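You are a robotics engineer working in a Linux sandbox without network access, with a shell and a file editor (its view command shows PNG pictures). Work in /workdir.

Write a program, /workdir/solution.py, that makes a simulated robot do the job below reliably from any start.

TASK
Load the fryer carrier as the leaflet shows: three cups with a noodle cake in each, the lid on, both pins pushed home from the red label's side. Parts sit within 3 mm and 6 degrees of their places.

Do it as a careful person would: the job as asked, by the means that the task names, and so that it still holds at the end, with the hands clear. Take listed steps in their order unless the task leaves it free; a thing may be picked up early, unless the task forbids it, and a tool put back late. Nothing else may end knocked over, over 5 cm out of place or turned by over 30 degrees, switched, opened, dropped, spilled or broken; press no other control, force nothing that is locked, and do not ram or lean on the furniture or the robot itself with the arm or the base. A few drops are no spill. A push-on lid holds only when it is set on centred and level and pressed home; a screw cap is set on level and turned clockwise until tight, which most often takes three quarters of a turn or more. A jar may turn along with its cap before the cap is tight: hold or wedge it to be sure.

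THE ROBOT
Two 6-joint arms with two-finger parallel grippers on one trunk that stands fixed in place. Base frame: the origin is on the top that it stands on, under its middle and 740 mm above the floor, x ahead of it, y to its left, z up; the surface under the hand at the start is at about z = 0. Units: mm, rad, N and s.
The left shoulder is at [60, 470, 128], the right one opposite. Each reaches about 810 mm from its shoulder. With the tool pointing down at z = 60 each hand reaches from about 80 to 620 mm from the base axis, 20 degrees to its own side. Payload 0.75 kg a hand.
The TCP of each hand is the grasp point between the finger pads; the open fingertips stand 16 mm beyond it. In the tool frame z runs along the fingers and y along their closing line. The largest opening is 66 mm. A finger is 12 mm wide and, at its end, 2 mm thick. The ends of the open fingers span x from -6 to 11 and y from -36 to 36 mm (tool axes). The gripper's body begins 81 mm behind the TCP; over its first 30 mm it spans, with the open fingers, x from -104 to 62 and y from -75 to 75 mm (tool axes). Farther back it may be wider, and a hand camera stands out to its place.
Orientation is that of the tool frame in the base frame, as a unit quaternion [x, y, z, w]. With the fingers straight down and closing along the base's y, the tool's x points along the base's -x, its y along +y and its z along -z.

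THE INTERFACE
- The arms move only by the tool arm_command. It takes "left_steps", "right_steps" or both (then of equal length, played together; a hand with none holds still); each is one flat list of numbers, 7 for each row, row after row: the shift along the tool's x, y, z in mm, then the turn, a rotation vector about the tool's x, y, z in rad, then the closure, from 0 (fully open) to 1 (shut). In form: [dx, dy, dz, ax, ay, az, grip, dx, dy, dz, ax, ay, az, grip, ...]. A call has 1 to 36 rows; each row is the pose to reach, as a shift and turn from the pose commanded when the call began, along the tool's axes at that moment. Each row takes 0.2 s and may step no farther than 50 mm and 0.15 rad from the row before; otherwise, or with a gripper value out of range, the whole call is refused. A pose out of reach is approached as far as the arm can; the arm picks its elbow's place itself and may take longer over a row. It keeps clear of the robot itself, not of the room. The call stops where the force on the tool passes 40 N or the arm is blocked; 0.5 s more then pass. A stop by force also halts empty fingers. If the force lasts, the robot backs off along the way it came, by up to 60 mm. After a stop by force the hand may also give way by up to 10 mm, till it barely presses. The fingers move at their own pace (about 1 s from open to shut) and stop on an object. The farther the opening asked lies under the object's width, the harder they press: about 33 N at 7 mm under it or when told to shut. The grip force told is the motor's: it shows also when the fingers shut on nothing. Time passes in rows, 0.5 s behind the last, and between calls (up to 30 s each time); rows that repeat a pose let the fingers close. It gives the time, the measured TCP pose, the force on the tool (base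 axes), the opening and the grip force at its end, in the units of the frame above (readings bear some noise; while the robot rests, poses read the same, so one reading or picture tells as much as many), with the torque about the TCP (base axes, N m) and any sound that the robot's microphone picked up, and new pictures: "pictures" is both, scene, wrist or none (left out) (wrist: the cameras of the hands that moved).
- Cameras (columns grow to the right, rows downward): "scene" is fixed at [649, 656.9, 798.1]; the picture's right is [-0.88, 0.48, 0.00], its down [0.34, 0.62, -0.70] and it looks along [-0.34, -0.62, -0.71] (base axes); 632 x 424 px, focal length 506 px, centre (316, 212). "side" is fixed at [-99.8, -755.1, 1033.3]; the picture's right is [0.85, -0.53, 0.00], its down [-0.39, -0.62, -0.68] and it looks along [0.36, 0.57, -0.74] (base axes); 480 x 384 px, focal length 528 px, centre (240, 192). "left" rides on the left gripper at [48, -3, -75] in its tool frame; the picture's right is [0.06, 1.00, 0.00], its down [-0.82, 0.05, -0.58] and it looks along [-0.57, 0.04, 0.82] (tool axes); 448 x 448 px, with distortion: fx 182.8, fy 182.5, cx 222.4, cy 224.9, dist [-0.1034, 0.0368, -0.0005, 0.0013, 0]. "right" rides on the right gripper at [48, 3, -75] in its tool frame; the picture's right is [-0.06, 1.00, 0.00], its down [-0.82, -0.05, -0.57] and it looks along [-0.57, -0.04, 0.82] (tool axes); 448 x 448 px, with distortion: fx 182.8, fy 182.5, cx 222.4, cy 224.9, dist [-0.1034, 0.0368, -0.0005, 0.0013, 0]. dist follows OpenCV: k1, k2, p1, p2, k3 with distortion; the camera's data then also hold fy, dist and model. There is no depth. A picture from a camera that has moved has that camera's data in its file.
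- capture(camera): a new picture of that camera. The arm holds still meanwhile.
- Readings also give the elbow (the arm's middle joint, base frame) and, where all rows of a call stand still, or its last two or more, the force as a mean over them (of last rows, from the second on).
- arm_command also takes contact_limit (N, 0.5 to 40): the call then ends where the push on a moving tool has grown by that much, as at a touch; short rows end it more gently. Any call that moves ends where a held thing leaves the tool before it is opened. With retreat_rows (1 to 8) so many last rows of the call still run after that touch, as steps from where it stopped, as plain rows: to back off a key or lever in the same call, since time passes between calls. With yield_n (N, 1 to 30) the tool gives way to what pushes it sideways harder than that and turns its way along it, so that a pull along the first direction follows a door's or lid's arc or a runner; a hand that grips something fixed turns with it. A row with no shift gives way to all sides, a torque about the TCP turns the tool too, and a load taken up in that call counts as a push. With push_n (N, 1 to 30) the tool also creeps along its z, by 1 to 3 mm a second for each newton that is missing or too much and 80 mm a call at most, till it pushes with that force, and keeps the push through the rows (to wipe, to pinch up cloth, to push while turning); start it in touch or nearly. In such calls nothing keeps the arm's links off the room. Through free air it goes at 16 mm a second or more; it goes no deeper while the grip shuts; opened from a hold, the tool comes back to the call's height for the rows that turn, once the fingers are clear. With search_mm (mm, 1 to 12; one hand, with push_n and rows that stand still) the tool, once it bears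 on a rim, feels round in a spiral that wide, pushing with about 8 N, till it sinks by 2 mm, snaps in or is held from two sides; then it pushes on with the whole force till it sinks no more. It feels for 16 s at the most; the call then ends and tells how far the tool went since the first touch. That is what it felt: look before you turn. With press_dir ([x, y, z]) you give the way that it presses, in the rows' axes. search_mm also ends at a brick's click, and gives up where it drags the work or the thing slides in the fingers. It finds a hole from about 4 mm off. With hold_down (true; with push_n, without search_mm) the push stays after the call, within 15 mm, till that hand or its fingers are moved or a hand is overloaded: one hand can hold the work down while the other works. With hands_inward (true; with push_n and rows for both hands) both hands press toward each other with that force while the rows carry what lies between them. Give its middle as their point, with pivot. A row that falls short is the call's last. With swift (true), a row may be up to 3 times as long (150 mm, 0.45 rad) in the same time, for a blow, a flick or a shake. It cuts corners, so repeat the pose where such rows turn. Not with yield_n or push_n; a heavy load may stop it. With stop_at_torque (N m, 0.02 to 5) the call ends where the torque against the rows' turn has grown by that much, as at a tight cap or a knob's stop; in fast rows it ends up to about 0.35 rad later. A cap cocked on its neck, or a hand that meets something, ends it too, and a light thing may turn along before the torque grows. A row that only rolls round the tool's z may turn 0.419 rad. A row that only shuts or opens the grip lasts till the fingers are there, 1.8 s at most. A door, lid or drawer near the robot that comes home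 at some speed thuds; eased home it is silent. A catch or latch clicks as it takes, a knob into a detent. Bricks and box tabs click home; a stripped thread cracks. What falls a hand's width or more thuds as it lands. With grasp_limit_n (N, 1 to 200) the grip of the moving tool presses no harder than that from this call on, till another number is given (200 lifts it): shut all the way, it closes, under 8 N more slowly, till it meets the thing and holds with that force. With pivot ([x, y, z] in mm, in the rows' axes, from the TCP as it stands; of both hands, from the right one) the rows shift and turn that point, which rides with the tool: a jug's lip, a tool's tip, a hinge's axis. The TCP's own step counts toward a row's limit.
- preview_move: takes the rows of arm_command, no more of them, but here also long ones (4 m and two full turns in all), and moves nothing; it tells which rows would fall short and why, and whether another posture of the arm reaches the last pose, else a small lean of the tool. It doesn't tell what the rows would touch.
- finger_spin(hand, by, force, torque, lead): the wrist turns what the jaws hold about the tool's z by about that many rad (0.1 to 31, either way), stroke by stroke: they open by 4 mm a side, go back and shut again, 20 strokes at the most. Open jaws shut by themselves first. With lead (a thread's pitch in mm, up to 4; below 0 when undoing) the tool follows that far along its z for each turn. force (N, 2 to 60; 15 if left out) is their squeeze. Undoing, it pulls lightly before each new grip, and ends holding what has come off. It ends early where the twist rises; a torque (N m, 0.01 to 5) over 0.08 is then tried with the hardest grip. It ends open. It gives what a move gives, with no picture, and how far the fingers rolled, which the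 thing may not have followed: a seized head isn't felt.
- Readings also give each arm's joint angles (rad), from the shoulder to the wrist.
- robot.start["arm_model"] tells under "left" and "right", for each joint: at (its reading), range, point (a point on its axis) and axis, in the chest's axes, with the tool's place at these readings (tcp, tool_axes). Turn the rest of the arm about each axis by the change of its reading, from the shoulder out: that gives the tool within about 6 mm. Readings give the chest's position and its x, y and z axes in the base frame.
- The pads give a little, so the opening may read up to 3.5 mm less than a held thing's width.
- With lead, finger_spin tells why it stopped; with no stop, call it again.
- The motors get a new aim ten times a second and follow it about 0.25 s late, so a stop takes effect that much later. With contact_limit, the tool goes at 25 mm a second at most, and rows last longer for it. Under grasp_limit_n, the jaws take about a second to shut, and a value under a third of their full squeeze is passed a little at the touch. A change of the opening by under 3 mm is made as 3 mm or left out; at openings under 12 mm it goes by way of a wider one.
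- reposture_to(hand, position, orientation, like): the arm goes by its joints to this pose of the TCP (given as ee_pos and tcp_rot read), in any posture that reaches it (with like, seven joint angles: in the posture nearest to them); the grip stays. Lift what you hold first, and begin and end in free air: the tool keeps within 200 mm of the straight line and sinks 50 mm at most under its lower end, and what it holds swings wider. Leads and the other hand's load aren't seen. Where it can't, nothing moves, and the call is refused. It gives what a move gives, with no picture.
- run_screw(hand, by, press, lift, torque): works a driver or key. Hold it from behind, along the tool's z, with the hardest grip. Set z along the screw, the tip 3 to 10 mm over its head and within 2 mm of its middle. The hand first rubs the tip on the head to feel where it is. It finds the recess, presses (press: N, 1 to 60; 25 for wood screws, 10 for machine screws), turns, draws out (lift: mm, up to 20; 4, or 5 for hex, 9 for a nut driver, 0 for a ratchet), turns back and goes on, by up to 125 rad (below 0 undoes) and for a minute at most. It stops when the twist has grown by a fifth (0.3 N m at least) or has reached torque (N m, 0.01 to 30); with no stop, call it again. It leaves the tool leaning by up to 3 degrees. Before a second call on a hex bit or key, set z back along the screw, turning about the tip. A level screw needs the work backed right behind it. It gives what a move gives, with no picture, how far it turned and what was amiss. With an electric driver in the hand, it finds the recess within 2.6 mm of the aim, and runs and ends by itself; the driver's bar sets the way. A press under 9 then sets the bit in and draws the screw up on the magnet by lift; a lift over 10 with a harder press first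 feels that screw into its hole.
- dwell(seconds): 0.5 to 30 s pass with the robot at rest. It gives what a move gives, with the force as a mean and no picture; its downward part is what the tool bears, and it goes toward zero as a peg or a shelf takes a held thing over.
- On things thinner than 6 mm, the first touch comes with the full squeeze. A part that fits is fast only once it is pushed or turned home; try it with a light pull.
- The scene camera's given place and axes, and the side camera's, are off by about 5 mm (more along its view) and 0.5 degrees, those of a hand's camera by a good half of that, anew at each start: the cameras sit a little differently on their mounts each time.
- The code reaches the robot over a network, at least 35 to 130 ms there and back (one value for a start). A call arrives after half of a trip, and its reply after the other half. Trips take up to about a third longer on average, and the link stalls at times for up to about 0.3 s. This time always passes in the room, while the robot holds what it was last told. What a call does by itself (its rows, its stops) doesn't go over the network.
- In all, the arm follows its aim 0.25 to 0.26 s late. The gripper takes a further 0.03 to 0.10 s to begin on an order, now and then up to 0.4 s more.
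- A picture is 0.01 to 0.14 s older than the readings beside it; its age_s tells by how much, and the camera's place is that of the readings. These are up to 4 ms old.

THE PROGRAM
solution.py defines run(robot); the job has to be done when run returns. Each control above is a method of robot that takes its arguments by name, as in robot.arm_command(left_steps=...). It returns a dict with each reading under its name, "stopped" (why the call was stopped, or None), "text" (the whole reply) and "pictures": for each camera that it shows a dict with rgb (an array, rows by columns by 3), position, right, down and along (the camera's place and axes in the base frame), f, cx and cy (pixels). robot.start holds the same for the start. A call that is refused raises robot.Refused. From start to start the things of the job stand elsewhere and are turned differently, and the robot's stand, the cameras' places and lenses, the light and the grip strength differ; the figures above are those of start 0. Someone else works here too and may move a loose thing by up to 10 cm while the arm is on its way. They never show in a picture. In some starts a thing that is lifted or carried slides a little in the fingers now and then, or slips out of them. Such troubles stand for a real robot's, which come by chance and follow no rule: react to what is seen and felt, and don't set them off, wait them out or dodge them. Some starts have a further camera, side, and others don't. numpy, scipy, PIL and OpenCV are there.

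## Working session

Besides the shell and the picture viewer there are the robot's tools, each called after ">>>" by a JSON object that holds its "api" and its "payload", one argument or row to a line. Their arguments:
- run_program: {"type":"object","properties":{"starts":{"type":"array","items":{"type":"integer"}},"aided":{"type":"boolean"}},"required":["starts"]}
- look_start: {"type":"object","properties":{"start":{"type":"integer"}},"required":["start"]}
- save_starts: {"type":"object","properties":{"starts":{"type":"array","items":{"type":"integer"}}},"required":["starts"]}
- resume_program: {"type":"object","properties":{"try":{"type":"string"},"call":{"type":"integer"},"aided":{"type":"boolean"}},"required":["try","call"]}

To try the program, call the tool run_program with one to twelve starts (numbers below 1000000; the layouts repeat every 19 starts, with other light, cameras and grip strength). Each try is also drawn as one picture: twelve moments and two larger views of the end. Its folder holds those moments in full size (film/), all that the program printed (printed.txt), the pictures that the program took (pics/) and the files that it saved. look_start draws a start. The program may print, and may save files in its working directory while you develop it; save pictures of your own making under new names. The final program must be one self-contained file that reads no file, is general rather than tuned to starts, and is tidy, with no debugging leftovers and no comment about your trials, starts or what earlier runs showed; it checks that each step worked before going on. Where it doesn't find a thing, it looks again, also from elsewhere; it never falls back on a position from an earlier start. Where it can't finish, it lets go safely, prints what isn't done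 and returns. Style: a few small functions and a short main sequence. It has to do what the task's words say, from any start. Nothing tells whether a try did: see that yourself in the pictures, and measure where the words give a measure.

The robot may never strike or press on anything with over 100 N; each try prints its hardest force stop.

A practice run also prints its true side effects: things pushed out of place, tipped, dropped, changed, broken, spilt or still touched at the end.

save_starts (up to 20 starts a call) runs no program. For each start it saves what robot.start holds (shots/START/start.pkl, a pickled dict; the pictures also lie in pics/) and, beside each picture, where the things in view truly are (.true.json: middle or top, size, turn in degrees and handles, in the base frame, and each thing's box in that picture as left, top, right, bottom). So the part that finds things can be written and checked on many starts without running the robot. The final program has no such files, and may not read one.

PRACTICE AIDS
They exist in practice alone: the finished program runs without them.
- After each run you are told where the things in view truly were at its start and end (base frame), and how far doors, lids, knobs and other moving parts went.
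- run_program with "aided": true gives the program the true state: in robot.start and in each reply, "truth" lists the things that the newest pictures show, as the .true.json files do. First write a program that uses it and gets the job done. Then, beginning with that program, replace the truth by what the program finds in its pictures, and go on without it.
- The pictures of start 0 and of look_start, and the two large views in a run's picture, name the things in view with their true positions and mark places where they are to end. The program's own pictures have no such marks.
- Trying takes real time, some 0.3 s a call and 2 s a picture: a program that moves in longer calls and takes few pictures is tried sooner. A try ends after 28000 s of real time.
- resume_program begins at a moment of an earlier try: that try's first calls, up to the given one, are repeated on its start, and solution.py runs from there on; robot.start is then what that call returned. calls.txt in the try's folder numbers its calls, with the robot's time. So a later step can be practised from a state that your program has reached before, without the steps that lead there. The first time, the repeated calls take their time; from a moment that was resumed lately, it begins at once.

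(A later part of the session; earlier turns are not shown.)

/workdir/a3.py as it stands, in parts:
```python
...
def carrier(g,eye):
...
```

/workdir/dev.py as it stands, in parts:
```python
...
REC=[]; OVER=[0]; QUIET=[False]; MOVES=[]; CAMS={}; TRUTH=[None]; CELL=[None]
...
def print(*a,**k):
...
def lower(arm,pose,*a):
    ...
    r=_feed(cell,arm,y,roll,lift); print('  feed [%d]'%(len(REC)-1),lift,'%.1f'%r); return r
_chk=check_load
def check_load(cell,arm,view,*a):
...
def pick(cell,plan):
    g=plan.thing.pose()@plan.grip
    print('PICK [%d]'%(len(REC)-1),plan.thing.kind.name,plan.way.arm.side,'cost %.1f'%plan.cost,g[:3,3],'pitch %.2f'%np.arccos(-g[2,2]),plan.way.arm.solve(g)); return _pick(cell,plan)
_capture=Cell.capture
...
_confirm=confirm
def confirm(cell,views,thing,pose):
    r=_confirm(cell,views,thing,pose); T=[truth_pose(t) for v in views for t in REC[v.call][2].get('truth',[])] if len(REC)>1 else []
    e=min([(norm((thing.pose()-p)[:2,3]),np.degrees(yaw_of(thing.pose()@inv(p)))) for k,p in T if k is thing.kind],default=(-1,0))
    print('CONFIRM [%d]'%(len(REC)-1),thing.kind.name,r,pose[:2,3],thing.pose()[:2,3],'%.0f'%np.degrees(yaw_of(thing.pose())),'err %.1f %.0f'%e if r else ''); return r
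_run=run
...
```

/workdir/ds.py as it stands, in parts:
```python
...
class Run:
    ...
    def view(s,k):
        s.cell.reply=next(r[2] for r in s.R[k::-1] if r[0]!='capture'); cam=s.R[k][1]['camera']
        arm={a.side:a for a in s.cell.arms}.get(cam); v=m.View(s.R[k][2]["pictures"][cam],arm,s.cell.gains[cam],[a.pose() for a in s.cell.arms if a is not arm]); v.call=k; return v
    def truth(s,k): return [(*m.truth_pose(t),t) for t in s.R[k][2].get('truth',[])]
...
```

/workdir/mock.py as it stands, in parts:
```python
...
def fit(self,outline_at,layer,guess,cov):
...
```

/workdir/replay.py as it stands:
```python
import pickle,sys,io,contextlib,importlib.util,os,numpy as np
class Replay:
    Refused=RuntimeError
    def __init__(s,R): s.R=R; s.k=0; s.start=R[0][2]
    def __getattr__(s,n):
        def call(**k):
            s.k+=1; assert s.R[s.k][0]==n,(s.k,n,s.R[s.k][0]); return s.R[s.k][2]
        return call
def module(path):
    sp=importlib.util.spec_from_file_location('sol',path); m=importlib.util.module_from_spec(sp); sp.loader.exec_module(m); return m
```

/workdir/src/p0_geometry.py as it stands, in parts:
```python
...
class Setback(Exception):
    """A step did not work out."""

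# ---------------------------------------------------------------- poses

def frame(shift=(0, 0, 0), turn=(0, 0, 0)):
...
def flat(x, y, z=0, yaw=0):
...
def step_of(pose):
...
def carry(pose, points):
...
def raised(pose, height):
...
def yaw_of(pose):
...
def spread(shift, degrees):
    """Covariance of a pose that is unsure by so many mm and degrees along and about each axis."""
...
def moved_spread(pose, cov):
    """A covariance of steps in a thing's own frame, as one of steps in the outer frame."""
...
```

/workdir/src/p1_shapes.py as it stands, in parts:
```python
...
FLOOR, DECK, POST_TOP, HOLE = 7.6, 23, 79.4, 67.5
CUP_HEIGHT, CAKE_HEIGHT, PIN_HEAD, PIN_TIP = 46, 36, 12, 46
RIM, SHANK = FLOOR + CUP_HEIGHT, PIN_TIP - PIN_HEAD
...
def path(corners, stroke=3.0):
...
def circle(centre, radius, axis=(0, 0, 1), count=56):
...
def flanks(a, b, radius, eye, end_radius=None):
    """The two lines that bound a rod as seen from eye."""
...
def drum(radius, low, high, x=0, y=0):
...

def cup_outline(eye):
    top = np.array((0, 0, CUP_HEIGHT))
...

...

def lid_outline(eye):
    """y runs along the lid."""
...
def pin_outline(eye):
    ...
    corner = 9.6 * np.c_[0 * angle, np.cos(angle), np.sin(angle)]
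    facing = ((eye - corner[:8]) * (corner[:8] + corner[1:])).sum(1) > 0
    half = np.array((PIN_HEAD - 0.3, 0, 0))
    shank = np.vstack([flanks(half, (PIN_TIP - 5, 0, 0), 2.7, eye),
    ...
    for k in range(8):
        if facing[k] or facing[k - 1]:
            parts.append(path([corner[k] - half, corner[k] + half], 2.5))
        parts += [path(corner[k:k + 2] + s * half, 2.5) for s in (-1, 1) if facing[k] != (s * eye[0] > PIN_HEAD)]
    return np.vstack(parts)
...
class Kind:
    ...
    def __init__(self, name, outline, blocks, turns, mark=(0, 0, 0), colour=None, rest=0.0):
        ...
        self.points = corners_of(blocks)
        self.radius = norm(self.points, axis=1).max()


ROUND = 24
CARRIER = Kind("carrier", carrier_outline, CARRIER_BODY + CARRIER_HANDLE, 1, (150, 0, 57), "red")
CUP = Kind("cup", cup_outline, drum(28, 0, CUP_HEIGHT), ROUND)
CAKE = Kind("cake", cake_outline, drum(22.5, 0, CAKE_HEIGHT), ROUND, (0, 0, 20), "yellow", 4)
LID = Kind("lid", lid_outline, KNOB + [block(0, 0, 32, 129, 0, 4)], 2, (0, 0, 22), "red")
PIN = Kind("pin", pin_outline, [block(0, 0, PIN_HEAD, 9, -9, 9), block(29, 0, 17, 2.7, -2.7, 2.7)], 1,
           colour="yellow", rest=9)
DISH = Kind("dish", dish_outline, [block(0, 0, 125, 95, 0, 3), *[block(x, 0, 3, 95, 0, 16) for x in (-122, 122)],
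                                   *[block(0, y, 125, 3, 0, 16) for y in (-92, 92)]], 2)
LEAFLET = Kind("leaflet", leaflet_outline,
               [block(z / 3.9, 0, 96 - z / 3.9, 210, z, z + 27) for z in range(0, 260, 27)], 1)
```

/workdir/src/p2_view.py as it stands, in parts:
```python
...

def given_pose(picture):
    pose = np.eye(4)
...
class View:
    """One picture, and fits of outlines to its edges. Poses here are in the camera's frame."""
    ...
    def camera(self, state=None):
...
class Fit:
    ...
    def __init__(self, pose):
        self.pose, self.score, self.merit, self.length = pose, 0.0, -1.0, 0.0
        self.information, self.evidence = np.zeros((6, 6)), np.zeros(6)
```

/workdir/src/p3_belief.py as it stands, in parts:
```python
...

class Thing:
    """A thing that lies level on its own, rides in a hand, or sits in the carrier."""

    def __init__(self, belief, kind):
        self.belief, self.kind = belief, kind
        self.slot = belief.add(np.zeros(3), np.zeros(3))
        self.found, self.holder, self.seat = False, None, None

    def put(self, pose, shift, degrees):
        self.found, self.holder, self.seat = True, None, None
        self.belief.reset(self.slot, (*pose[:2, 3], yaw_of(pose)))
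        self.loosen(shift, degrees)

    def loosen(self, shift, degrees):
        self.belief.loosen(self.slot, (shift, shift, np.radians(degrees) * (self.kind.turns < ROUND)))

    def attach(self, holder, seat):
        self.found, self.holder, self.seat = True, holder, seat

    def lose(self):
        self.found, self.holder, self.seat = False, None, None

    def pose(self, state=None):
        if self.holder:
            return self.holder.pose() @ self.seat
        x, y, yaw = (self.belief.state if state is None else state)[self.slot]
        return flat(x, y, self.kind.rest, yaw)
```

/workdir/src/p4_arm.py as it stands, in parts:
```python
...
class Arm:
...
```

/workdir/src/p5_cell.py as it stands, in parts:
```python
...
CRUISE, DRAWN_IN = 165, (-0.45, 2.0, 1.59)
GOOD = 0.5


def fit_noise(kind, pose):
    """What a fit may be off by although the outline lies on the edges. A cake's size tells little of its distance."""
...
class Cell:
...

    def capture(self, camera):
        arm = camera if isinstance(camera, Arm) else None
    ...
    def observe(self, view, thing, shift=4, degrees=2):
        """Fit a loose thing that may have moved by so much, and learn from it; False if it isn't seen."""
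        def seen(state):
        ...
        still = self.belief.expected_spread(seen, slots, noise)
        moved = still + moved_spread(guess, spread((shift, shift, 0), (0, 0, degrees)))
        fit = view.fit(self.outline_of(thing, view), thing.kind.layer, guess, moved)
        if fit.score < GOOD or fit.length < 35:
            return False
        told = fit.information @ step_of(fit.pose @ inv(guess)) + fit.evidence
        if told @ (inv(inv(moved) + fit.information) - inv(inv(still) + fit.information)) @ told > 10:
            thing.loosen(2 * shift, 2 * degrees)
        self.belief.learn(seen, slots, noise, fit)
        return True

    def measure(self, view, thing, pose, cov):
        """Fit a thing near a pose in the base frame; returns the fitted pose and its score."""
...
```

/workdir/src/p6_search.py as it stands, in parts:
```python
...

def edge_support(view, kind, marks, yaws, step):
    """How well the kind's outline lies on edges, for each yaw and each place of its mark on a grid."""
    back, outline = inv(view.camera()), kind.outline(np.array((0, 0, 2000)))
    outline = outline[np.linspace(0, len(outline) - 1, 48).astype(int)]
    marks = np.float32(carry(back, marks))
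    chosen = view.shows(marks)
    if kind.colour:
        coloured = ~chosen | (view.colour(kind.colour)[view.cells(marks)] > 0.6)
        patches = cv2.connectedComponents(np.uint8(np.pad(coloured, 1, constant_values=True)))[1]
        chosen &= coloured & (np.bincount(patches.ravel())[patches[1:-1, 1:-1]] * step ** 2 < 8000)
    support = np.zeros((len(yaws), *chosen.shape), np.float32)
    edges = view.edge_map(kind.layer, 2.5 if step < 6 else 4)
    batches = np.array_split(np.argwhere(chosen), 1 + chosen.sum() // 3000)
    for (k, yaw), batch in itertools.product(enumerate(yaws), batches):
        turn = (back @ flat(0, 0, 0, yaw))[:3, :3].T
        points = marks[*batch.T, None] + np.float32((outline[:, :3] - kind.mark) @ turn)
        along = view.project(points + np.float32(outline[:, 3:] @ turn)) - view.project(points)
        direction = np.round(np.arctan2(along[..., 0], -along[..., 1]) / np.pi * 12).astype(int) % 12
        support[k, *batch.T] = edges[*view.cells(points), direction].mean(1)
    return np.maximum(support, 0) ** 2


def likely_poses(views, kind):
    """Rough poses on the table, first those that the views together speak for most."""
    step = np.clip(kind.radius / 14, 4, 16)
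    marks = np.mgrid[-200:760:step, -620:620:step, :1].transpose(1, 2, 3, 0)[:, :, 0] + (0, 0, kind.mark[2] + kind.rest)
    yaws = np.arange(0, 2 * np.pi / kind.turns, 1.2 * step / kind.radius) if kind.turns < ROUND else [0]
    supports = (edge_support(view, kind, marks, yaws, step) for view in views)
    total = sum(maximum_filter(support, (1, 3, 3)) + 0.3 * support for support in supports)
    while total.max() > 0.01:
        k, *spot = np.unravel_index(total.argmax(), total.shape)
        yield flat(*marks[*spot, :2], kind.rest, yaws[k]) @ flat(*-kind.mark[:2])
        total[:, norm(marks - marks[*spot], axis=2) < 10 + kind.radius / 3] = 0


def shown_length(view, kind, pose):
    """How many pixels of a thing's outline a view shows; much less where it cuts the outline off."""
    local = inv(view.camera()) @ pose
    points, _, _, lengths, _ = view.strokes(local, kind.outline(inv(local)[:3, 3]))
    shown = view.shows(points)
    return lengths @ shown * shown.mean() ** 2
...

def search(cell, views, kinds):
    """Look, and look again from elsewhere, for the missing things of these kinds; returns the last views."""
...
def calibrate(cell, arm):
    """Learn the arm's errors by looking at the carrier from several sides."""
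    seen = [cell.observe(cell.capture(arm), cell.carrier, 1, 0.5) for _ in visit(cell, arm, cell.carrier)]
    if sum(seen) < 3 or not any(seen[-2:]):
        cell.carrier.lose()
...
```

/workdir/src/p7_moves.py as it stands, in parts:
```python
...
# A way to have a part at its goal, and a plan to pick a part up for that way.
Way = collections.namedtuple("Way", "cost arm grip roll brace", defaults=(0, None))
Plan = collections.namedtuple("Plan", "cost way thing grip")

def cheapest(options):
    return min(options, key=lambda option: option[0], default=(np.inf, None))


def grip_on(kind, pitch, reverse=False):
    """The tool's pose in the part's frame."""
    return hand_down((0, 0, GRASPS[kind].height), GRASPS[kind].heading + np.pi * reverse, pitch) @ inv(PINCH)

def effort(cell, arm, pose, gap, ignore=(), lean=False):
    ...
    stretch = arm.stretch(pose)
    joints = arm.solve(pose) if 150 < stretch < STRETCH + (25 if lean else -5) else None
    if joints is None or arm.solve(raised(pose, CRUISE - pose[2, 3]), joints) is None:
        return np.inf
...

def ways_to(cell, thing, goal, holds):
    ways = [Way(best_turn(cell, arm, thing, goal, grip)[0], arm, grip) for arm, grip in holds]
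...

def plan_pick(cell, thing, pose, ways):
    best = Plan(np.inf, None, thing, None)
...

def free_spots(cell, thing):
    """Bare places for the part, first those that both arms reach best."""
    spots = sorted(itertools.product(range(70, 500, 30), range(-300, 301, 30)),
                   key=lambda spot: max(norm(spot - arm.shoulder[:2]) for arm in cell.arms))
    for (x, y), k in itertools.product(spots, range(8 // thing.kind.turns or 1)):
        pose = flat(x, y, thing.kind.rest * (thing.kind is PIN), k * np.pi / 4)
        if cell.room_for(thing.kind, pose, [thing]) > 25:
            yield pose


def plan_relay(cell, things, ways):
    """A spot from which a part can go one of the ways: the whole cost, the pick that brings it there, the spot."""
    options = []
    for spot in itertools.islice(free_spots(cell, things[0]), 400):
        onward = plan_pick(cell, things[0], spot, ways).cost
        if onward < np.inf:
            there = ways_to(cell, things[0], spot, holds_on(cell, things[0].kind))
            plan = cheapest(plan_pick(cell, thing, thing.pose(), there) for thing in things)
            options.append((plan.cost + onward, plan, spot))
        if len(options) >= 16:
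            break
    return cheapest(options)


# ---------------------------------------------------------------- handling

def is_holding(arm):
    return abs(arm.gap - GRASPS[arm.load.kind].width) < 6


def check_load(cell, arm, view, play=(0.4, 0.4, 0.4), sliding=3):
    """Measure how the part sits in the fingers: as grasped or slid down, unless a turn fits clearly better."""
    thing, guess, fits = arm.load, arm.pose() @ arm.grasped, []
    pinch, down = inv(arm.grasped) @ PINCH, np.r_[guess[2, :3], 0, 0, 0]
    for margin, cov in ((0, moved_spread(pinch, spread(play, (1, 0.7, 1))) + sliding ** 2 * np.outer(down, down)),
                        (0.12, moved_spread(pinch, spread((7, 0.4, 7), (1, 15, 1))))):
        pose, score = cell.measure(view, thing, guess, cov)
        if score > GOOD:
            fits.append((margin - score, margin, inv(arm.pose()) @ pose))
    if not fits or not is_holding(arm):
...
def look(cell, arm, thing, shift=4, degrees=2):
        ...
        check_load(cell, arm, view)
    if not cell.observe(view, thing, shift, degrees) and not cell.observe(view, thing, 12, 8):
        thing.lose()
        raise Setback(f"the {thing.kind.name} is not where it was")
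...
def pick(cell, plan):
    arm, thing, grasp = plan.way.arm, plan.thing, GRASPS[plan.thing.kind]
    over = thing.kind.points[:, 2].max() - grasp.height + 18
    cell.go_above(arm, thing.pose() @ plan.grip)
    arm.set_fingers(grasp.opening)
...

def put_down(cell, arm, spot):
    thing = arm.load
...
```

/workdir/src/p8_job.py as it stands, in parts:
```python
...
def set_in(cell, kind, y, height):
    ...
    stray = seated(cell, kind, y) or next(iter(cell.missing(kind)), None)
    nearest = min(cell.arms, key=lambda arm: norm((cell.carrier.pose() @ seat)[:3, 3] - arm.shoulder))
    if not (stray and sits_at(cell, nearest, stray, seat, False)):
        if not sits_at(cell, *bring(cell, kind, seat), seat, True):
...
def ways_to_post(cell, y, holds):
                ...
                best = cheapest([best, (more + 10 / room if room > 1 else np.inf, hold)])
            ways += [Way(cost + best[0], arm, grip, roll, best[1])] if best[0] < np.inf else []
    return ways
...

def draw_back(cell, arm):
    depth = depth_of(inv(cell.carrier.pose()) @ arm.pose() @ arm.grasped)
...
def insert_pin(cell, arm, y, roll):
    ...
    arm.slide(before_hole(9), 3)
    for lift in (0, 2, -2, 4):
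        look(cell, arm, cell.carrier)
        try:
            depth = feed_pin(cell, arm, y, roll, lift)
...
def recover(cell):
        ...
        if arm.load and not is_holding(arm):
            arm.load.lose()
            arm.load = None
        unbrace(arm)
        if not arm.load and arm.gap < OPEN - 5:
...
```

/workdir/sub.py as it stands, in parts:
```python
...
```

```bash
cd /workdir && cat > pz.py <<'E'
import sys,re,glob,pickle,os,numpy as np
for d in sorted(sum([glob.glob('/workdir/runs/'+a) for a in sys.argv[1:]],[])):
    L=open(d+'/log.txt').read().split('\n'); R=pickle.load(open(d+'/rec.pkl','rb')); rows=[]; ref=None
    for i,l in enumerate(L):
        m=re.match(r'\s+load \[(\d+)\] pin (\w*) \[(.*?)\] \[(.*?)\]',l)
        if l.startswith('PICK'): pk=l.split(); pit=l.split('pitch')[1].split()[0]; n=0
        if m:
            k=int(m[1]); e=np.array(m[3].split(),float)
            if m[2]=='ref': ref=e; continue
            f=next(x for x in L[i-2:i] if 'meas pin' in x); at=np.array(f.split('at [')[1].strip(']').split(),float)
            P=[t for t in R[k][2]['truth'] if 'pin' in t['name'] and np.linalg.norm(np.array(t['centre'])-at)<25]
            n+=1
            if P and n==2: print(os.path.basename(d)[-2:],k,pk[3][0],'pitch',pit,'ref',ref,'later',e,'true-believed z %.1f'%(P[0]['centre'][2]-at[2]),'tilt',P[0]['tilt'])
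E
python3 pz.py '016*'; cat > w2.py <<'E'
from ds import *
r=Run('016_start78'); cell=r.cell; v={a.side:m.View(r.R[0][2]['pictures'][a.side],a) for a in cell.arms}
for k,p,t in r.truth(390):
    f=[x for x in cell.things if x.kind is k and not x.found]
    if f and k in (m.CARRIER,m.LEAFLET,m.DISH): f[0].put(p,1,1)
for k,ys,z in((m.CUP,m.WELLS,m.FLOOR),(m.LID,[0],m.RIM)):
    for y in ys: cell.missing(k)[0].attach(cell.carrier,m.flat(0,y,z))
for y in m.POSTS:
  for w in sorted(m.ways_to_post(cell,y,m.holds_on(cell,m.PIN)),key=lambda w:w.cost)[:9]:
    o=[]
    for up in(0,85):
        V=v[w.arm.side]; cam=cell.carrier.pose()@m.raised(m.pin_seat(y,-9,w.roll),up)@w.grip@w.arm.mount(); V.camera=lambda:cam
        loc=inv(cam)@cell.carrier.pose(); pts,_,_,ln,_=V.strokes(loc,m.CARRIER.outline(inv(loc)[:3,3])); o.append(int(ln@V.shows(pts)))
    print(y,w.arm.side,'cost %.1f'%w.cost,'roll',w.roll,'toolz',w.grip[:3,2].round(2),'rev',w.grip[0,0]>0,o)
E
python3 w2.py
```

```text
76 299 r pitch 0.05 ref [ 0.2 -0.   0.1] later [ 0.   0.  -0.1] true-believed z 0.0 tilt 1
76 374 l pitch 0.05 ref [ 0.2 -0.1  0.2] later [ 0.1 -0.  -0.3] true-believed z -0.5 tilt 1
77 340 r pitch 0.05 ref [ 0.3 -0.  -0.3] later [0.1 0.  1.6] true-believed z -1.9 tilt 3
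77 431 l pitch 0.45 ref [-0.5 -0.2 -1.6] later [ 1.  -0.1  2.4] true-believed z -1.1 tilt 178
78 305 l pitch 0.05 ref [-0.1  0.1 -1. ] later [-0.  -0.  -0.2] true-believed z 0.8 tilt 0
78 447 r pitch 0.62 ref [-0.4 -0.1 -0.3] later [1.8 0.1 2.2] true-believed z -3.9 tilt 8
78 529 r pitch 0.62 ref [-0.7  0.1 -0.2] later [1.5 0.  1.2] true-believed z -1.5 tilt 5
78 608 r pitch 0.78 ref [-0.5  0.2  0.1] later [3.6 0.  3.7] true-believed z -3.5 tilt 4
78 714 r pitch 0.78 ref [ 0.4  0.1 -0.2] later [-1.6  0.  -1.5] true-believed z 0.2 tilt 13
79 277 r pitch 0.05 ref [ 0.6  0.  -0.3] later [ 0.   0.1 -0.1] true-believed z 0.0 tilt 1
79 350 l pitch 0.25 ref [-1.3 -0.3  1.4] later [-0.   0.2  0.5] true-believed z 3.1 tilt 1
79 445 l pitch 0.05 ref [-0.3 -0.1  0.3] later [ 0.  -0.2 -0.2] true-believed z 0.2 tilt 0
81 307 r pitch 0.05 ref [-0.  0. -0.] later [-0.   0.1 -0.2] true-believed z -0.2 tilt 0
81 380 l pitch 0.25 ref [-0.7 -0.   0.9] later [ 0.4 -0.  -0.7] true-believed z -0.3 tilt 1
82 348 r pitch 0.62 ref [-0.9 -0.1 -1.4] later [0.4 0.  0.7] true-believed z -0.1 tilt 2
82 445 l pitch 0.25 ref [-0.3 -0.2 -0.1] later [ 0.4 -0.1 -0.9] true-believed z -2.0 tilt 3
83 294 r pitch 0.05 ref [ 0.  -0.  -0.8] later [ 0.1  0.1 -0.9] true-believed z -1.0 tilt 0
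83 369 l pitch 0.05 ref [-0.2 -0.  -0.3] later [ 0.1  0.  -0.4] true-believed z -1.1 tilt 0
-112 left cost 9.2 roll 0 toolz [ 0.1  0.  -1. ] rev False [925, 1214]
-112 left cost 9.2 roll 0 toolz [ 0.2  0.  -1. ] rev False [1066, 1392]
-112 left cost 9.6 roll 0 toolz [ 0.4  0.  -0.9] rev False [1120, 1531]
-112 left cost 9.9 roll 0 toolz [-0.2  0.  -1. ] rev False [794, 857]
-112 left cost 10.0 roll 0 toolz [ 0.6  0.  -0.8] rev False [1179, 1653]
-112 left cost 10.1 roll 0 toolz [-0.4  0.  -0.9] rev False [715, 754]
-112 left cost 10.7 roll 0 toolz [ 0.2 -0.  -1. ] rev True [1642, 1785]
-112 left cost 11.1 roll 0 toolz [-0.1  0.  -1. ] rev True [1205, 1404]
-112 left cost 11.1 roll 0 toolz [ 0.4 -0.  -0.9] rev True [1717, 1815]
112 right cost 14.1 roll 0 toolz [-0.6  0.  -0.8] rev True [806, 238]
112 right cost 14.7 roll 0 toolz [-0.7  0.  -0.7] rev True [770, 0]
112 right cost 15.5 roll 0 toolz [-0.8  0.  -0.6] rev True [706, 0]
```

```bash
cd /workdir && cat > e1.py <<'E'
from sub import *
between('src/p1_shapes.py','def cup_outline','def lid_outline','''def facing(ring, eye):
    return (ring[:, :2] * (eye[:2] - ring[:, :2])).sum(1) > 0


def cup_outline(eye):
    rim, foot = circle(np.array((0, 0, CUP_HEIGHT)), 28.1), circle(np.array((0, 0, 1.5)), 27.3)
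    parts = [rim[facing(rim, eye) | (eye[2] > CUP_HEIGHT)], foot[facing(foot, eye) | (eye[2] < 0)]]
    if eye[2] > CUP_HEIGHT + 5:
        floor = circle(np.array((0, 0, 3.5)), 24.8)
        through_top = floor[:, :2] + (eye[:2] - floor[:, :2]) * (CUP_HEIGHT - 3.5) / (eye[2] - 3.5)
        parts += [circle(np.array((0, 0, CUP_HEIGHT)), 25.8), floor[norm(through_top, axis=1) < 24.5]]
    if norm(eye[:2]) > 35:
        parts.append(flanks((0, 0, 3), (0, 0, 42), 28.1, eye))
    return np.vstack(parts)


def cake_outline(eye):
    """Only what bounds the cake against its ground: it has no sharp edges of its own."""
    top, foot = circle(np.array((0, 0, 32)), 23), circle(np.array((0, 0, 2.5)), 21)
    near = facing(top, eye)
    sides = [flanks((0, 0, 2.5), (0, 0, 32), 21, eye, 23)] if near.any() else []
    return np.vstack([top[near != (eye[2] > 32)], foot[near != (eye[2] < 2.5)], *sides])


''')
sub('src/p1_shapes.py',('''    facing = ((eye - corner[:8]) * (corner[:8] + corner[1:])).sum(1) > 0
''','''    shown = ((eye - corner[:8]) * (corner[:8] + corner[1:])).sum(1) > 0
'''),('if facing[k] or facing[k - 1]:','if shown[k] or shown[k - 1]:'),('if facing[k] != (s','if shown[k] != (s'))
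sub('src/p1_shapes.py',('''        self.radius = norm(self.points, axis=1).max()
''','''        self.radius = norm(self.points, axis=1).max()

    def resting(self, tilt=0.0, ground=0.0):
        """Its pose on level ground; a round thing may be tilted onto its side or its top."""
        if self.turns < ROUND:
            return flat(0, 0, self.rest + ground)
        pose = frame(turn=(0, tilt, 0)) @ flat(0, 0, -self.points[:, 2].max() / 2)
        return raised(pose, ground - carry(pose, self.points)[:, 2].min())

    def yaws(self, tilt, spacing):
        """Turns round the upright in which it looks different."""
        turns = 1 if tilt == LYING else self.turns
        return np.arange(0, 2 * np.pi / turns, spacing) if turns < ROUND else [0]
'''),('''ROUND = 24
''','''ROUND, LYING = 24, np.pi / 2
'''),('(0, 0, 20), "yellow", 4)','(0, 0, 18), "yellow")'),('drum(28, 0, CUP_HEIGHT), ROUND)','drum(28, 0, CUP_HEIGHT), ROUND, (0, 0, 23))'))
E
python3 e1.py; python3 - <<'E'
import numpy as np
for a in (0.3,0.62,0.95,1.27): print(28*np.cos(a),28*np.sin(a))
import pickle
s=pickle.load(open('/workdir/shots/0/start.pkl','rb')); print(s['arm_model']['left']['range'])
E
```

```text
26.74942169551697 8.274565786517508
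22.788596786550947 16.268984495044542
16.28712650498874 22.775634134102464
8.295864441908925 26.74282395637138
[[-3.05433, 3.05433], [-1.81514, 1.22173], [0.0, 0.0], [0.03491, 3.10669], [-3.05433, 3.05433], [-1.8326, 2.19911], [-3.05433, 3.05433]]
```

```bash
cd /workdir && cat > e1.py <<'E'
from sub import *
between('src/p1_shapes.py','    def resting(self','    def yaws(','''    def resting(self, tilt=0.0):
        """Its pose on the table; a round thing may be tilted onto its side or its top."""
        if not tilt:
            return flat(0, 0, self.rest)
        half, radius = self.points[:, 2].max() / 2, norm(self.points[:, :2], axis=1).max()
        return frame((0, 0, radius if tilt == LYING else half), (0, tilt, 0)) @ flat(0, 0, -half)

''')
between('src/p3_belief.py','class Thing',None,'''class Thing:
    """A thing that rests on its own, rides in a hand, or sits in the carrier."""

    def __init__(self, belief, kind):
        self.belief, self.kind = belief, kind
        self.slot = belief.add(np.zeros(3), np.zeros(3))
        self.found, self.holder, self.seat = False, None, None
        self.tilt, self.ground, self.dropped = 0.0, 0.0, False

    def put(self, spot, shift, degrees, tilt=0.0):
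        """Take it to rest at a spot, which is a level pose on its ground."""
        self.found, self.holder, self.tilt, self.ground = True, None, tilt, spot[2, 3]
        self.belief.reset(self.slot, (*spot[:2, 3], yaw_of(spot)))
        self.loosen(shift, degrees)

    def loosen(self, shift, degrees):
        self.belief.loosen(self.slot, (shift, shift, np.radians(degrees) * (len(self.kind.yaws(self.tilt, 1)) > 1)))

    def attach(self, holder, seat):
        self.found, self.holder, self.seat = True, holder, seat

    def lose(self):
        self.found, self.holder = False, None

    def spot(self, state=None):
        x, y, yaw = (self.belief.state if state is None else state)[self.slot]
        return flat(x, y, self.ground, yaw)

    def pose(self, state=None):
        return self.holder.pose() @ self.seat if self.holder else self.spot(state) @ self.kind.resting(self.tilt)


''')
sub('src/p5_cell.py',('''        moved = still + moved_spread(guess, spread((shift, shift, 0), (0, 0, degrees)))
''','''        moved = still + moved_spread(inv(view.camera()) @ thing.spot(), spread((shift, shift, 0), (0, 0, degrees)))
'''))
E
python3 e1.py; grep -n "\.rest\b\|\.put(" src/*.py dev.py mock.py plan_test.py id4.py | cut -c1-190
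```

```text
src/p1_shapes.py:190:        self.mark, self.colour, self.rest = np.array(mark, float), colour, rest
src/p1_shapes.py:198:            return flat(0, 0, self.rest)
src/p4_arm.py:18:        self.rest = frame(model["tcp"] + chest, turn_of(np.array(model["tool_axes"]).T))
src/p4_arm.py:19:        self.shoulder, self.wrist_length = self.pivots[1], norm(self.rest[:3, 3] - self.pivots[4])
src/p4_arm.py:43:        pose = pose @ self.rest
src/p6_search.py:49:    marks = np.mgrid[-200:760:step, -620:620:step, :1].transpose(1, 2, 3, 0)[:, :, 0] + (0, 0, kind.mark[2] + kind.rest)
src/p6_search.py:55:        yield flat(*marks[*spot, :2], kind.rest, yaws[k]) @ flat(*-kind.mark[:2])
src/p6_search.py:70:    thing.put(pose, 8 + thing.kind.radius / 20, 5)
src/p7_moves.py:73:        pose = flat(x, y, thing.kind.rest * (thing.kind is PIN), k * np.pi / 4)
src/p7_moves.py:188:    thing.put(thing.pose(), 3, 3)
src/p8_job.py:257:        cell.carrier.put(frame(shift) @ cell.carrier.pose(), 6, 4)
dev.py:99:            if k in kinds and free and p[2,3]<12 and all(norm((o.pose()-p)[:2,3])>20 for o in cell.known(k)): free[0].put(p,4,3)
mock.py:43:                if free: th.put(free[0],2,1)
plan_test.py:8:        if f: f[0].put(p,1,1)
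plan_test.py:17:            txt='(%s%.0f>%d,%d)'%(pl.way.arm.side[0],pl.cost,*spot[:2,3]); pl.thing.put(spot,1,1); pl=m.plan_pick(cell,pl.thing,spot,ways)
```

```bash
cd /workdir && cat > e1.py <<'E'
from sub import *
between('src/p6_search.py','def edge_support','def search(','''def edge_support(view, kind, marks, yaws, step):
    """How well the kind's outline lies on edges, for each yaw and each place of its mark on a grid."""
    back, outline = inv(view.camera()), kind.outline(np.array((0, 0, 2000)))
    outline = outline[np.linspace(0, len(outline) - 1, 48).astype(int)]
    marks = np.float32(carry(back, marks))
    chosen = view.shows(marks)
    if kind.colour:
        coloured = ~chosen | (view.colour(kind.colour)[view.cells(marks)] > 0.6)
        patches = cv2.connectedComponents(np.uint8(np.pad(coloured, 1, constant_values=True)))[1]
        chosen &= coloured & (np.bincount(patches.ravel())[patches[1:-1, 1:-1]] * step ** 2 < 8000)
    support = np.zeros((len(yaws), *chosen.shape), np.float32)
    edges = view.edge_map(kind.layer, 2.5 if step < 6 else 4)
    batches = np.array_split(np.argwhere(chosen), 1 + chosen.sum() // 3000)
    for (k, yaw), batch in itertools.product(enumerate(yaws), batches):
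        turn = (back @ flat(0, 0, 0, yaw))[:3, :3].T
        points = marks[*batch.T, None] + np.float32((outline[:, :3] - kind.mark) @ turn)
        along = view.project(points + np.float32(outline[:, 3:] @ turn)) - view.project(points)
        direction = np.round(np.arctan2(along[..., 0], -along[..., 1]) / np.pi * 12).astype(int) % 12
        support[k, *batch.T] = edges[*view.cells(points), direction].mean(1)
    return np.maximum(support, 0) ** 2


def likely_spots(views, kind):
    """Rough spots on the table, first those that the views together speak for most."""
    step = np.clip(kind.radius / 14, 4, 16)
    marks = np.mgrid[-200:760:step, -620:620:step, :1][..., 0].T + (0, 0, kind.mark[2] + kind.rest)
    yaws = kind.yaws(0, 1.2 * step / kind.radius)
    supports = (edge_support(view, kind, marks, yaws, step) for view in views)
    total = sum(maximum_filter(support, (1, 3, 3)) + 0.3 * support for support in supports)
    while total.max() > 0.01:
        k, *cell = np.unravel_index(total.argmax(), total.shape)
        yield flat(*marks[*cell, :2], 0, yaws[k]) @ flat(*-kind.mark[:2])
        total[:, norm(marks - marks[*cell], axis=2) < 10 + kind.radius / 3] = 0


def shown_length(view, thing):
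    """How many pixels of a thing's outline a view shows; much less where it cuts the outline off."""
    local = inv(view.camera()) @ thing.pose()
    points, _, _, lengths, _ = view.strokes(local, thing.kind.outline(inv(local)[:3, 3]))
    shown = view.shows(points)
    return lengths @ shown * shown.mean() ** 2


def clearest(cell, views, thing):
    lengths = {view: shown_length(view, thing) for view in views if view.arm}
    least = max(40, 0.3 * max(lengths.values(), default=0))
    clear = sorted((view for view in lengths if lengths[view] > least), key=lengths.get, reverse=True)
    return [view for arm in cell.arms for view in [view for view in clear if view.arm is arm][:3 + 2 * thing.dropped]]


def confirm(cell, views, thing, spot):
    """Take the thing to be near the spot if most of the hands' clearest views agree. One that fell may be tipped."""
    before, options = copy.deepcopy(vars(cell.belief)), []
    in_dish = any((abs((inv(dish.pose()) @ spot)[:2, 3]) < (122, 92)).all() for dish in cell.known(DISH))
    spot = flat(*spot[:2, 3], DISH_FLOOR * in_dish, yaw_of(spot))
    thing.put(spot, 0, 0)
    views = clearest(cell, views, thing)
    tilts = (0, LYING, np.pi) if thing.dropped and thing.kind.turns == ROUND else (0,)
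    for tilt, yaw in [(tilt, yaw) for tilt in tilts for yaw in (thing.kind.yaws(tilt, np.pi / 6) if tilt else [0])]:
        thing.put(spot @ flat(0, 0, 0, yaw), 8 + thing.kind.radius / 20, 12 if tilt else 5, tilt)
        fits = [cell.observe(view, thing, 2, 1) for view in views]
        if sum(map(bool, fits)) > 0.4 * len(fits):
            options.append((sum((0.55 - fit.score) * fit.length for fit in fits), tilt, dict(vars(cell.belief))))
        vars(cell.belief).update(copy.deepcopy(before))
    thing.lose()
    if options:
        thing.found, (_, thing.tilt, learnt) = True, cheapest(options)
        vars(cell.belief).update(learnt)
    return thing.found


def identify(cell, views, kinds):
    """Find the missing things of these kinds in the views."""
    for kind in filter(cell.missing, kinds):
        under = cell.known(CAKE if kind is DISH else DISH) if kind in (DISH, CAKE, CUP, PIN) else ()
        bare = (spot for spot in likely_spots(views, kind) if cell.room_for(kind, spot, under) > -10)
        for spot in itertools.islice(bare, len(cell.missing(kind)) + 3):
            if confirm(cell, views, cell.missing(kind)[0], spot) and not cell.missing(kind):
                break


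''')
sub('src/p5_cell.py',('''        """Fit a loose thing that may have moved by so much, and learn from it; False if it isn't seen."""''','''        """Fit a loose thing that may have moved by so much, and learn from the fit if it is good."""'''),
('''        if fit.score < GOOD or fit.length < 35:
            return False
        told = fit.information @ step_of(fit.pose @ inv(guess)) + fit.evidence
        if told @ (inv(inv(moved) + fit.information) - inv(inv(still) + fit.information)) @ told > 10:
            thing.loosen(2 * shift, 2 * degrees)
        self.belief.learn(seen, slots, noise, fit)
        return True
''','''        if fit:
            told = fit.information @ step_of(fit.pose @ inv(guess)) + fit.evidence
            if told @ (inv(inv(moved) + fit.information) - inv(inv(still) + fit.information)) @ told > 10:
                thing.loosen(2 * shift, 2 * degrees)
            self.belief.learn(seen, slots, noise, fit)
        return fit
'''),('''GOOD = 0.5
''',''))
sub('src/p2_view.py',('''np.zeros((6, 6)), np.zeros(6)
''','''np.zeros((6, 6)), np.zeros(6)

    def __bool__(self):
        return bool(self.score > GOOD and self.length > 35)
'''),('''def given_pose(''','''GOOD = 0.5


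def given_pose('''))
sub('src/p6_search.py',('''    seen = [cell.observe(cell.capture(arm), cell.carrier, 1, 0.5) for _ in visit(cell, arm, cell.carrier)]
''','''    seen = [bool(cell.observe(cell.capture(arm), cell.carrier, 1, 0.5)) for _ in visit(cell, arm, cell.carrier)]
'''))
sub('src/p1_shapes.py',('''CUP_HEIGHT, CAKE_HEIGHT, PIN_HEAD, PIN_TIP = 46, 36, 12, 46''','''CUP_HEIGHT, CAKE_HEIGHT, PIN_HEAD, PIN_TIP, DISH_FLOOR = 46, 36, 12, 46, 4'''))
sub('src/p0_geometry.py',('''# ---------------------------------------------------------------- poses
''','''def cheapest(options):
    """The option with the lowest cost, which is its first item."""
    return min(options, key=lambda option: option[0], default=(np.inf, None))


# ---------------------------------------------------------------- poses
'''))
sub('src/p7_moves.py',('''def cheapest(options):
    return min(options, key=lambda option: option[0], default=(np.inf, None))


''',''),
('''Way = collections.namedtuple("Way", "cost arm grip roll brace", defaults=(0, None))''','''Way = collections.namedtuple("Way", "cost arm grip spot tilt roll brace", defaults=(None, 0, 0, None))'''),
('''    joints = arm.solve(pose) if 150 < stretch < STRETCH + (25 if lean else -5) else None
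''','''    joints = arm.solve(pose) if 150 < stretch < STRETCH + (25 if lean else -5) and pose[2, 2] < -0.3 else None
'''))
between('src/p7_moves.py','def ways_to(','def plan_pick','''def ways_to(cell, thing, spot, holds, tilt=0):
    pose = spot @ thing.kind.resting(tilt)
    ways = [Way(best_turn(cell, arm, thing, pose, grip)[0], arm, grip, spot, tilt) for arm, grip in holds]
    return [way for way in ways if way.cost < np.inf]


''')
between('src/p7_moves.py','def free_spots','# ---------------------------------------------------------------- handling','''def free_spots(cell, thing):
    """Bare places for the part, first those that both arms reach best."""
    places = sorted(itertools.product(range(70, 500, 30), range(-300, 301, 30)),
                    key=lambda place: max(norm(place - arm.shoulder[:2]) for arm in cell.arms))
    for place, yaw in itertools.product(places, thing.kind.yaws(0, np.pi / 4)):
        if cell.room_for(thing.kind, flat(*place, 0, yaw), [thing]) > 25:
            yield flat(*place, 0, yaw)


def plan_relay(cell, things, ways):
    """The pick that brings a part to a spot from which it can go one of the ways; its cost is that of both moves."""
    options, kind = [], things[0].kind
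    for spot in itertools.islice(free_spots(cell, things[0]), 400):
        onward = plan_pick(cell, things[0], spot @ kind.resting(), ways).cost
        if onward < np.inf:
            there = ways_to(cell, things[0], spot, holds_on(cell, kind))
            plan = cheapest(plan_pick(cell, thing, thing.pose(), there) for thing in things)
            options.append(plan._replace(cost=plan.cost + onward))
        if len(options) >= 16:
            break
    return cheapest(options)


def plan_turn(cell, thing):
    """The pick that sets a tipped part upright or, where there is none, lays it so that there is."""
    holds = [(arm, grip_on(thing.kind, side * pitch)) for arm in cell.arms for side in (1, -1)
             for pitch in (0.62, 0.78, 0.9, 1.05, LYING, 2.36)]
    spots = list(itertools.islice(free_spots(cell, thing), 0, 40, 10))
    upright, lying = [way for spot in spots for way in ways_to(cell, thing, spot, holds)], []
    plan = plan_pick(cell, thing, thing.pose(), upright)
    for spot, yaw in itertools.product(spots if plan.cost > 8 else (), thing.kind.yaws(LYING, np.pi / 3)):
        spot = spot @ flat(0, 0, 0, yaw)
        onward = plan_pick(cell, thing, spot @ thing.kind.resting(LYING), upright).cost
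        if onward < 8:
            lying += [way._replace(cost=way.cost + onward) for way in ways_to(cell, thing, spot, holds, LYING)]
    return cheapest([plan, plan_pick(cell, thing, thing.pose(), lying)])


''')
sub('src/p7_moves.py',('''    over = thing.kind.points[:, 2].max() - grasp.height + 18
''','''    over = carry(thing.pose(), thing.kind.points)[:, 2].max() - (thing.pose() @ plan.grip @ PINCH)[2, 3] + 18
'''),
('''    if not cell.observe(view, thing, shift, degrees) and not cell.observe(view, thing, 12, 8):
''','''    if shown_length(view, thing) > 5 and not (cell.observe(view, thing, shift, degrees)
                                              or cell.observe(view, thing, 12, 8)):
'''))
between('src/p7_moves.py','def put_down',None,'''def put_down(cell, arm, spot, tilt=0):
    thing, pose = arm.load, spot @ arm.load.kind.resting(tilt)
    pose = pose @ best_turn(cell, arm, thing, pose, inv(thing.seat))[1]
    cell.go_above(arm, pose @ inv(thing.seat))
    arm.slide(raised(pose @ inv(thing.seat), 30), 15)
    check_load(cell, arm, cell.capture(arm))
    lower(arm, raised(pose @ inv(thing.seat), -0.5))
    thing.put(spot, 4, 3, tilt)
    let_go(arm)


def move(cell, plan):
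    if not plan.way:
        raise Setback(f"no way to move the {plan.thing.kind.name}")
    pick(cell, plan)
    put_down(cell, plan.way.arm, plan.way.spot, plan.way.tilt)


def empty_hand(cell, arm):
    """Set the arm's load down on the nearest bare place."""
    if arm.load:
        spots = sorted(free_spots(cell, arm.load), key=lambda spot: norm((spot - arm.pose())[:2, 3]))
        for tilt, spot in itertools.product((0, LYING), spots):
            if cheapest(ways_to(cell, arm.load, spot, [(arm, inv(arm.load.seat))], tilt))[0] < 5:
                return put_down(cell, arm, spot, tilt)
        raise Setback(f"no room to set the {arm.load.kind.name} down")


def stand_up(cell, thing):
    """Look at a part that fell from close by, and turn it until it is seen to stand upright."""
    for _ in range(3):
        arm = cell.nearest_arm(thing.pose())
        if not confirm(cell, [cell.capture(arm) for _ in visit(cell, arm, thing)], thing, thing.spot()):
            break
        if not thing.tilt:
            thing.dropped = False
            return
        while thing.tilt:
            move(cell, plan_turn(cell, thing))
    raise Setback(f"the {thing.kind.name} doesn't stand upright")


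def fetch(cell, kind, ways_for):
    """Get a part into a hand, held for one of the ways that ways_for(holds) gives; returns that way."""
    for arm in cell.arms:
        if arm.load and arm.load.kind is kind and not arm.load.dropped:
            if ways := ways_for([(arm, inv(arm.load.seat))]):
                return cheapest(ways)
        empty_hand(cell, arm)
    loose = [thing for thing in cell.known(kind) if not thing.holder]
    for thing in loose:
        if thing.dropped:
            stand_up(cell, thing)
    ways = ways_for(holds_on(cell, kind))
    if not loose or not ways:
        raise Setback(f"the {kind.name}'s place is out of reach" if loose else f"no {kind.name} is found")
    plan = cheapest(plan_pick(cell, thing, thing.pose(), ways) for thing in loose)
    if plan.cost > cheapest(ways).cost + 4 and (relay := plan_relay(cell, loose, ways))[0] + 1.5 < plan.cost:
        move(cell, relay)
        plan = plan_pick(cell, relay.thing, relay.thing.pose(), ways)
    if not plan.way:
        raise Setback(f"no way to reach the {kind.name}")
    pick(cell, plan)
    return plan.way


''')
sub('src/p5_cell.py',('''    def capture(self''','''    def nearest_arm(self, pose):
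        return min(self.arms, key=lambda arm: norm(pose[:3, 3] - arm.shoulder))

    def capture(self'''))
sub('src/p8_job.py',('''    nearest = min(cell.arms, key=lambda arm: norm((cell.carrier.pose() @ seat)[:3, 3] - arm.shoulder))
    if not (stray and sits_at(cell, nearest, stray, seat, False)):''','''    if not (stray and sits_at(cell, cell.nearest_arm(cell.carrier.pose() @ seat), stray, seat, False)):'''),
('Way(cost + best[0], arm, grip, roll, best[1])','Way(cost + best[0], arm, grip, roll=roll, brace=best[1])'),
('''            arm.load.lose()
            arm.load = None
''','''            arm.load.lose()
            arm.load.dropped, arm.load = arm.load.kind.turns == ROUND, None
'''),
('''def draw_back(''','''def look_across(cell, arm):
    """Measure the held pin's height and slope, which its own hand's camera tells badly, with the other camera."""
    view, pin = cell.capture(cell.other(arm)), arm.load
    if shown_length(view, pin) > 40 and cell.observe(view, cell.carrier, 1, 0.5):
        pose, score = cell.measure(view, pin, pin.pose(), spread((1.5, 0.4, 2.5), (2, 5, 0.5)))
        if score > GOOD:
            pin.seat = inv(arm.pose()) @ pose


def draw_back('''),
('''    for lift in (0, 2, -2, 4):
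        look(cell, arm, cell.carrier)
''','''    for lift in (0, 2, -2, 4, -4):
        look(cell, arm, cell.carrier)
        look_across(cell, arm)
'''))
sub('src/p6_search.py',('if thing.dropped and thing.kind.turns == ROUND else','if thing.dropped else'))
sub('dev.py',('''def confirm(cell,views,thing,pose):
    r=_confirm(cell,views,thing,pose);''','''def confirm(cell,views,thing,pose):
    q=QUIET[0]; QUIET[0]=q or thing.dropped
    r=_confirm(cell,views,thing,pose); QUIET[0]=q;'''),("'err %.1f %.0f'%e if r else '')","'err %.1f %.0f'%e if r else '','tilt %.1f'%thing.tilt)"),
('''_chk=check_load''','''_across=look_across
def look_across(cell,arm):
    p=arm.load.pose(); _across(cell,arm); q=arm.load.pose(); T=[t for t in TRUTH[0] or [] if 'pin' in t['name'] and norm(t['centre']-p[:3,3])<30]
    print('  across [%d]'%(len(REC)-1),'z,slope %.1f %.1f -> %.1f %.1f'%(carry(p,(17,0,0))[2],np.degrees(p[2,0]),carry(q,(17,0,0))[2],np.degrees(q[2,0])),[(t['centre'][2],t['tilt']) for t in T])
_chk=check_load'''))
sub('mock.py',('th.put(free[0],2,1)','th.put(m.flat(*free[0][:2,3],0,m.yaw_of(free[0])),2,1)'))
E
python3 e1.py && ./build.sh dev.py && grep -n "Thing(Belief" src/*.py; python3 mock.py 0 0; python3 id4.py '016_start8[01]'
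```

```text
src/p8_job.py:41:    arm = fetch(cell, kind, functools.partial(ways_to, cell, Thing(Belief(), kind), lowest)).arm
0 calls 373 37s DONE 
016_start80 34s car 2/0 lea 3/0 lid 3/0 dis 0/0 cak 2/0 cak 2/0 cak 2/0 cup 2/0 cup 3/0 cup 3/0 pin 3/0 pin 3/1 []
016_start81 33s car 0/0 lea 1/0 lid 1/0 dis 1/0 cak 1/0 cak 1/0 cak 1/0 cup 1/0 cup 2/0 cup 0/0 pin 1/0 pin 1/0 []
```

```bash
cd /workdir && ls && wc -l src/*.py dev.py solution.py && cat build.sh
```

```text
a1.py
a2.py
a3.py
a4.py
a5.py
a6.py
a7.py
a8.py
b1.py
b2.py
b3.py
b4.py
b5.py
build.sh
cams6.pkl
ck.py
cl.py
col.py
cov.py
crop.py
dev.py
ds.py
e1.py
ex2.py
exp.py
fits.pkl
fr.pkl
fr1.py
fr2.pkl
fr3.py
gc.pkl
gf.pkl
id1.py
id2.py
id3.py
id4.py
kin.py
lag.pkl
lg.sh
map.py
mem.py
mock.py
mon.sh
o1.txt
o2.txt
ov
pics
pins.py
plan_test.py
pt2.py
pt3.py
pt4.py
pz.py
replay.py
res.py
runs
rv.py
shots
slips.py
sol_006.py
sol_007.py
solution.py
src
start0
sub.py
sv.py
tools.py
tr.py
v
vis.py
w2.py
    89 src/p0_geometry.py
   219 src/p1_shapes.py
   197 src/p2_view.py
    76 src/p3_belief.py
   179 src/p4_arm.py
   167 src/p5_cell.py
   141 src/p6_search.py
   258 src/p7_moves.py
   348 src/p8_job.py
   125 dev.py
  1799 solution.py
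  3598 total
#!/bin/bash
cd /workdir; cat src/p*.py "$@" > solution.py; python3 -c "import ast;ast.parse(open('solution.py').read())"
```

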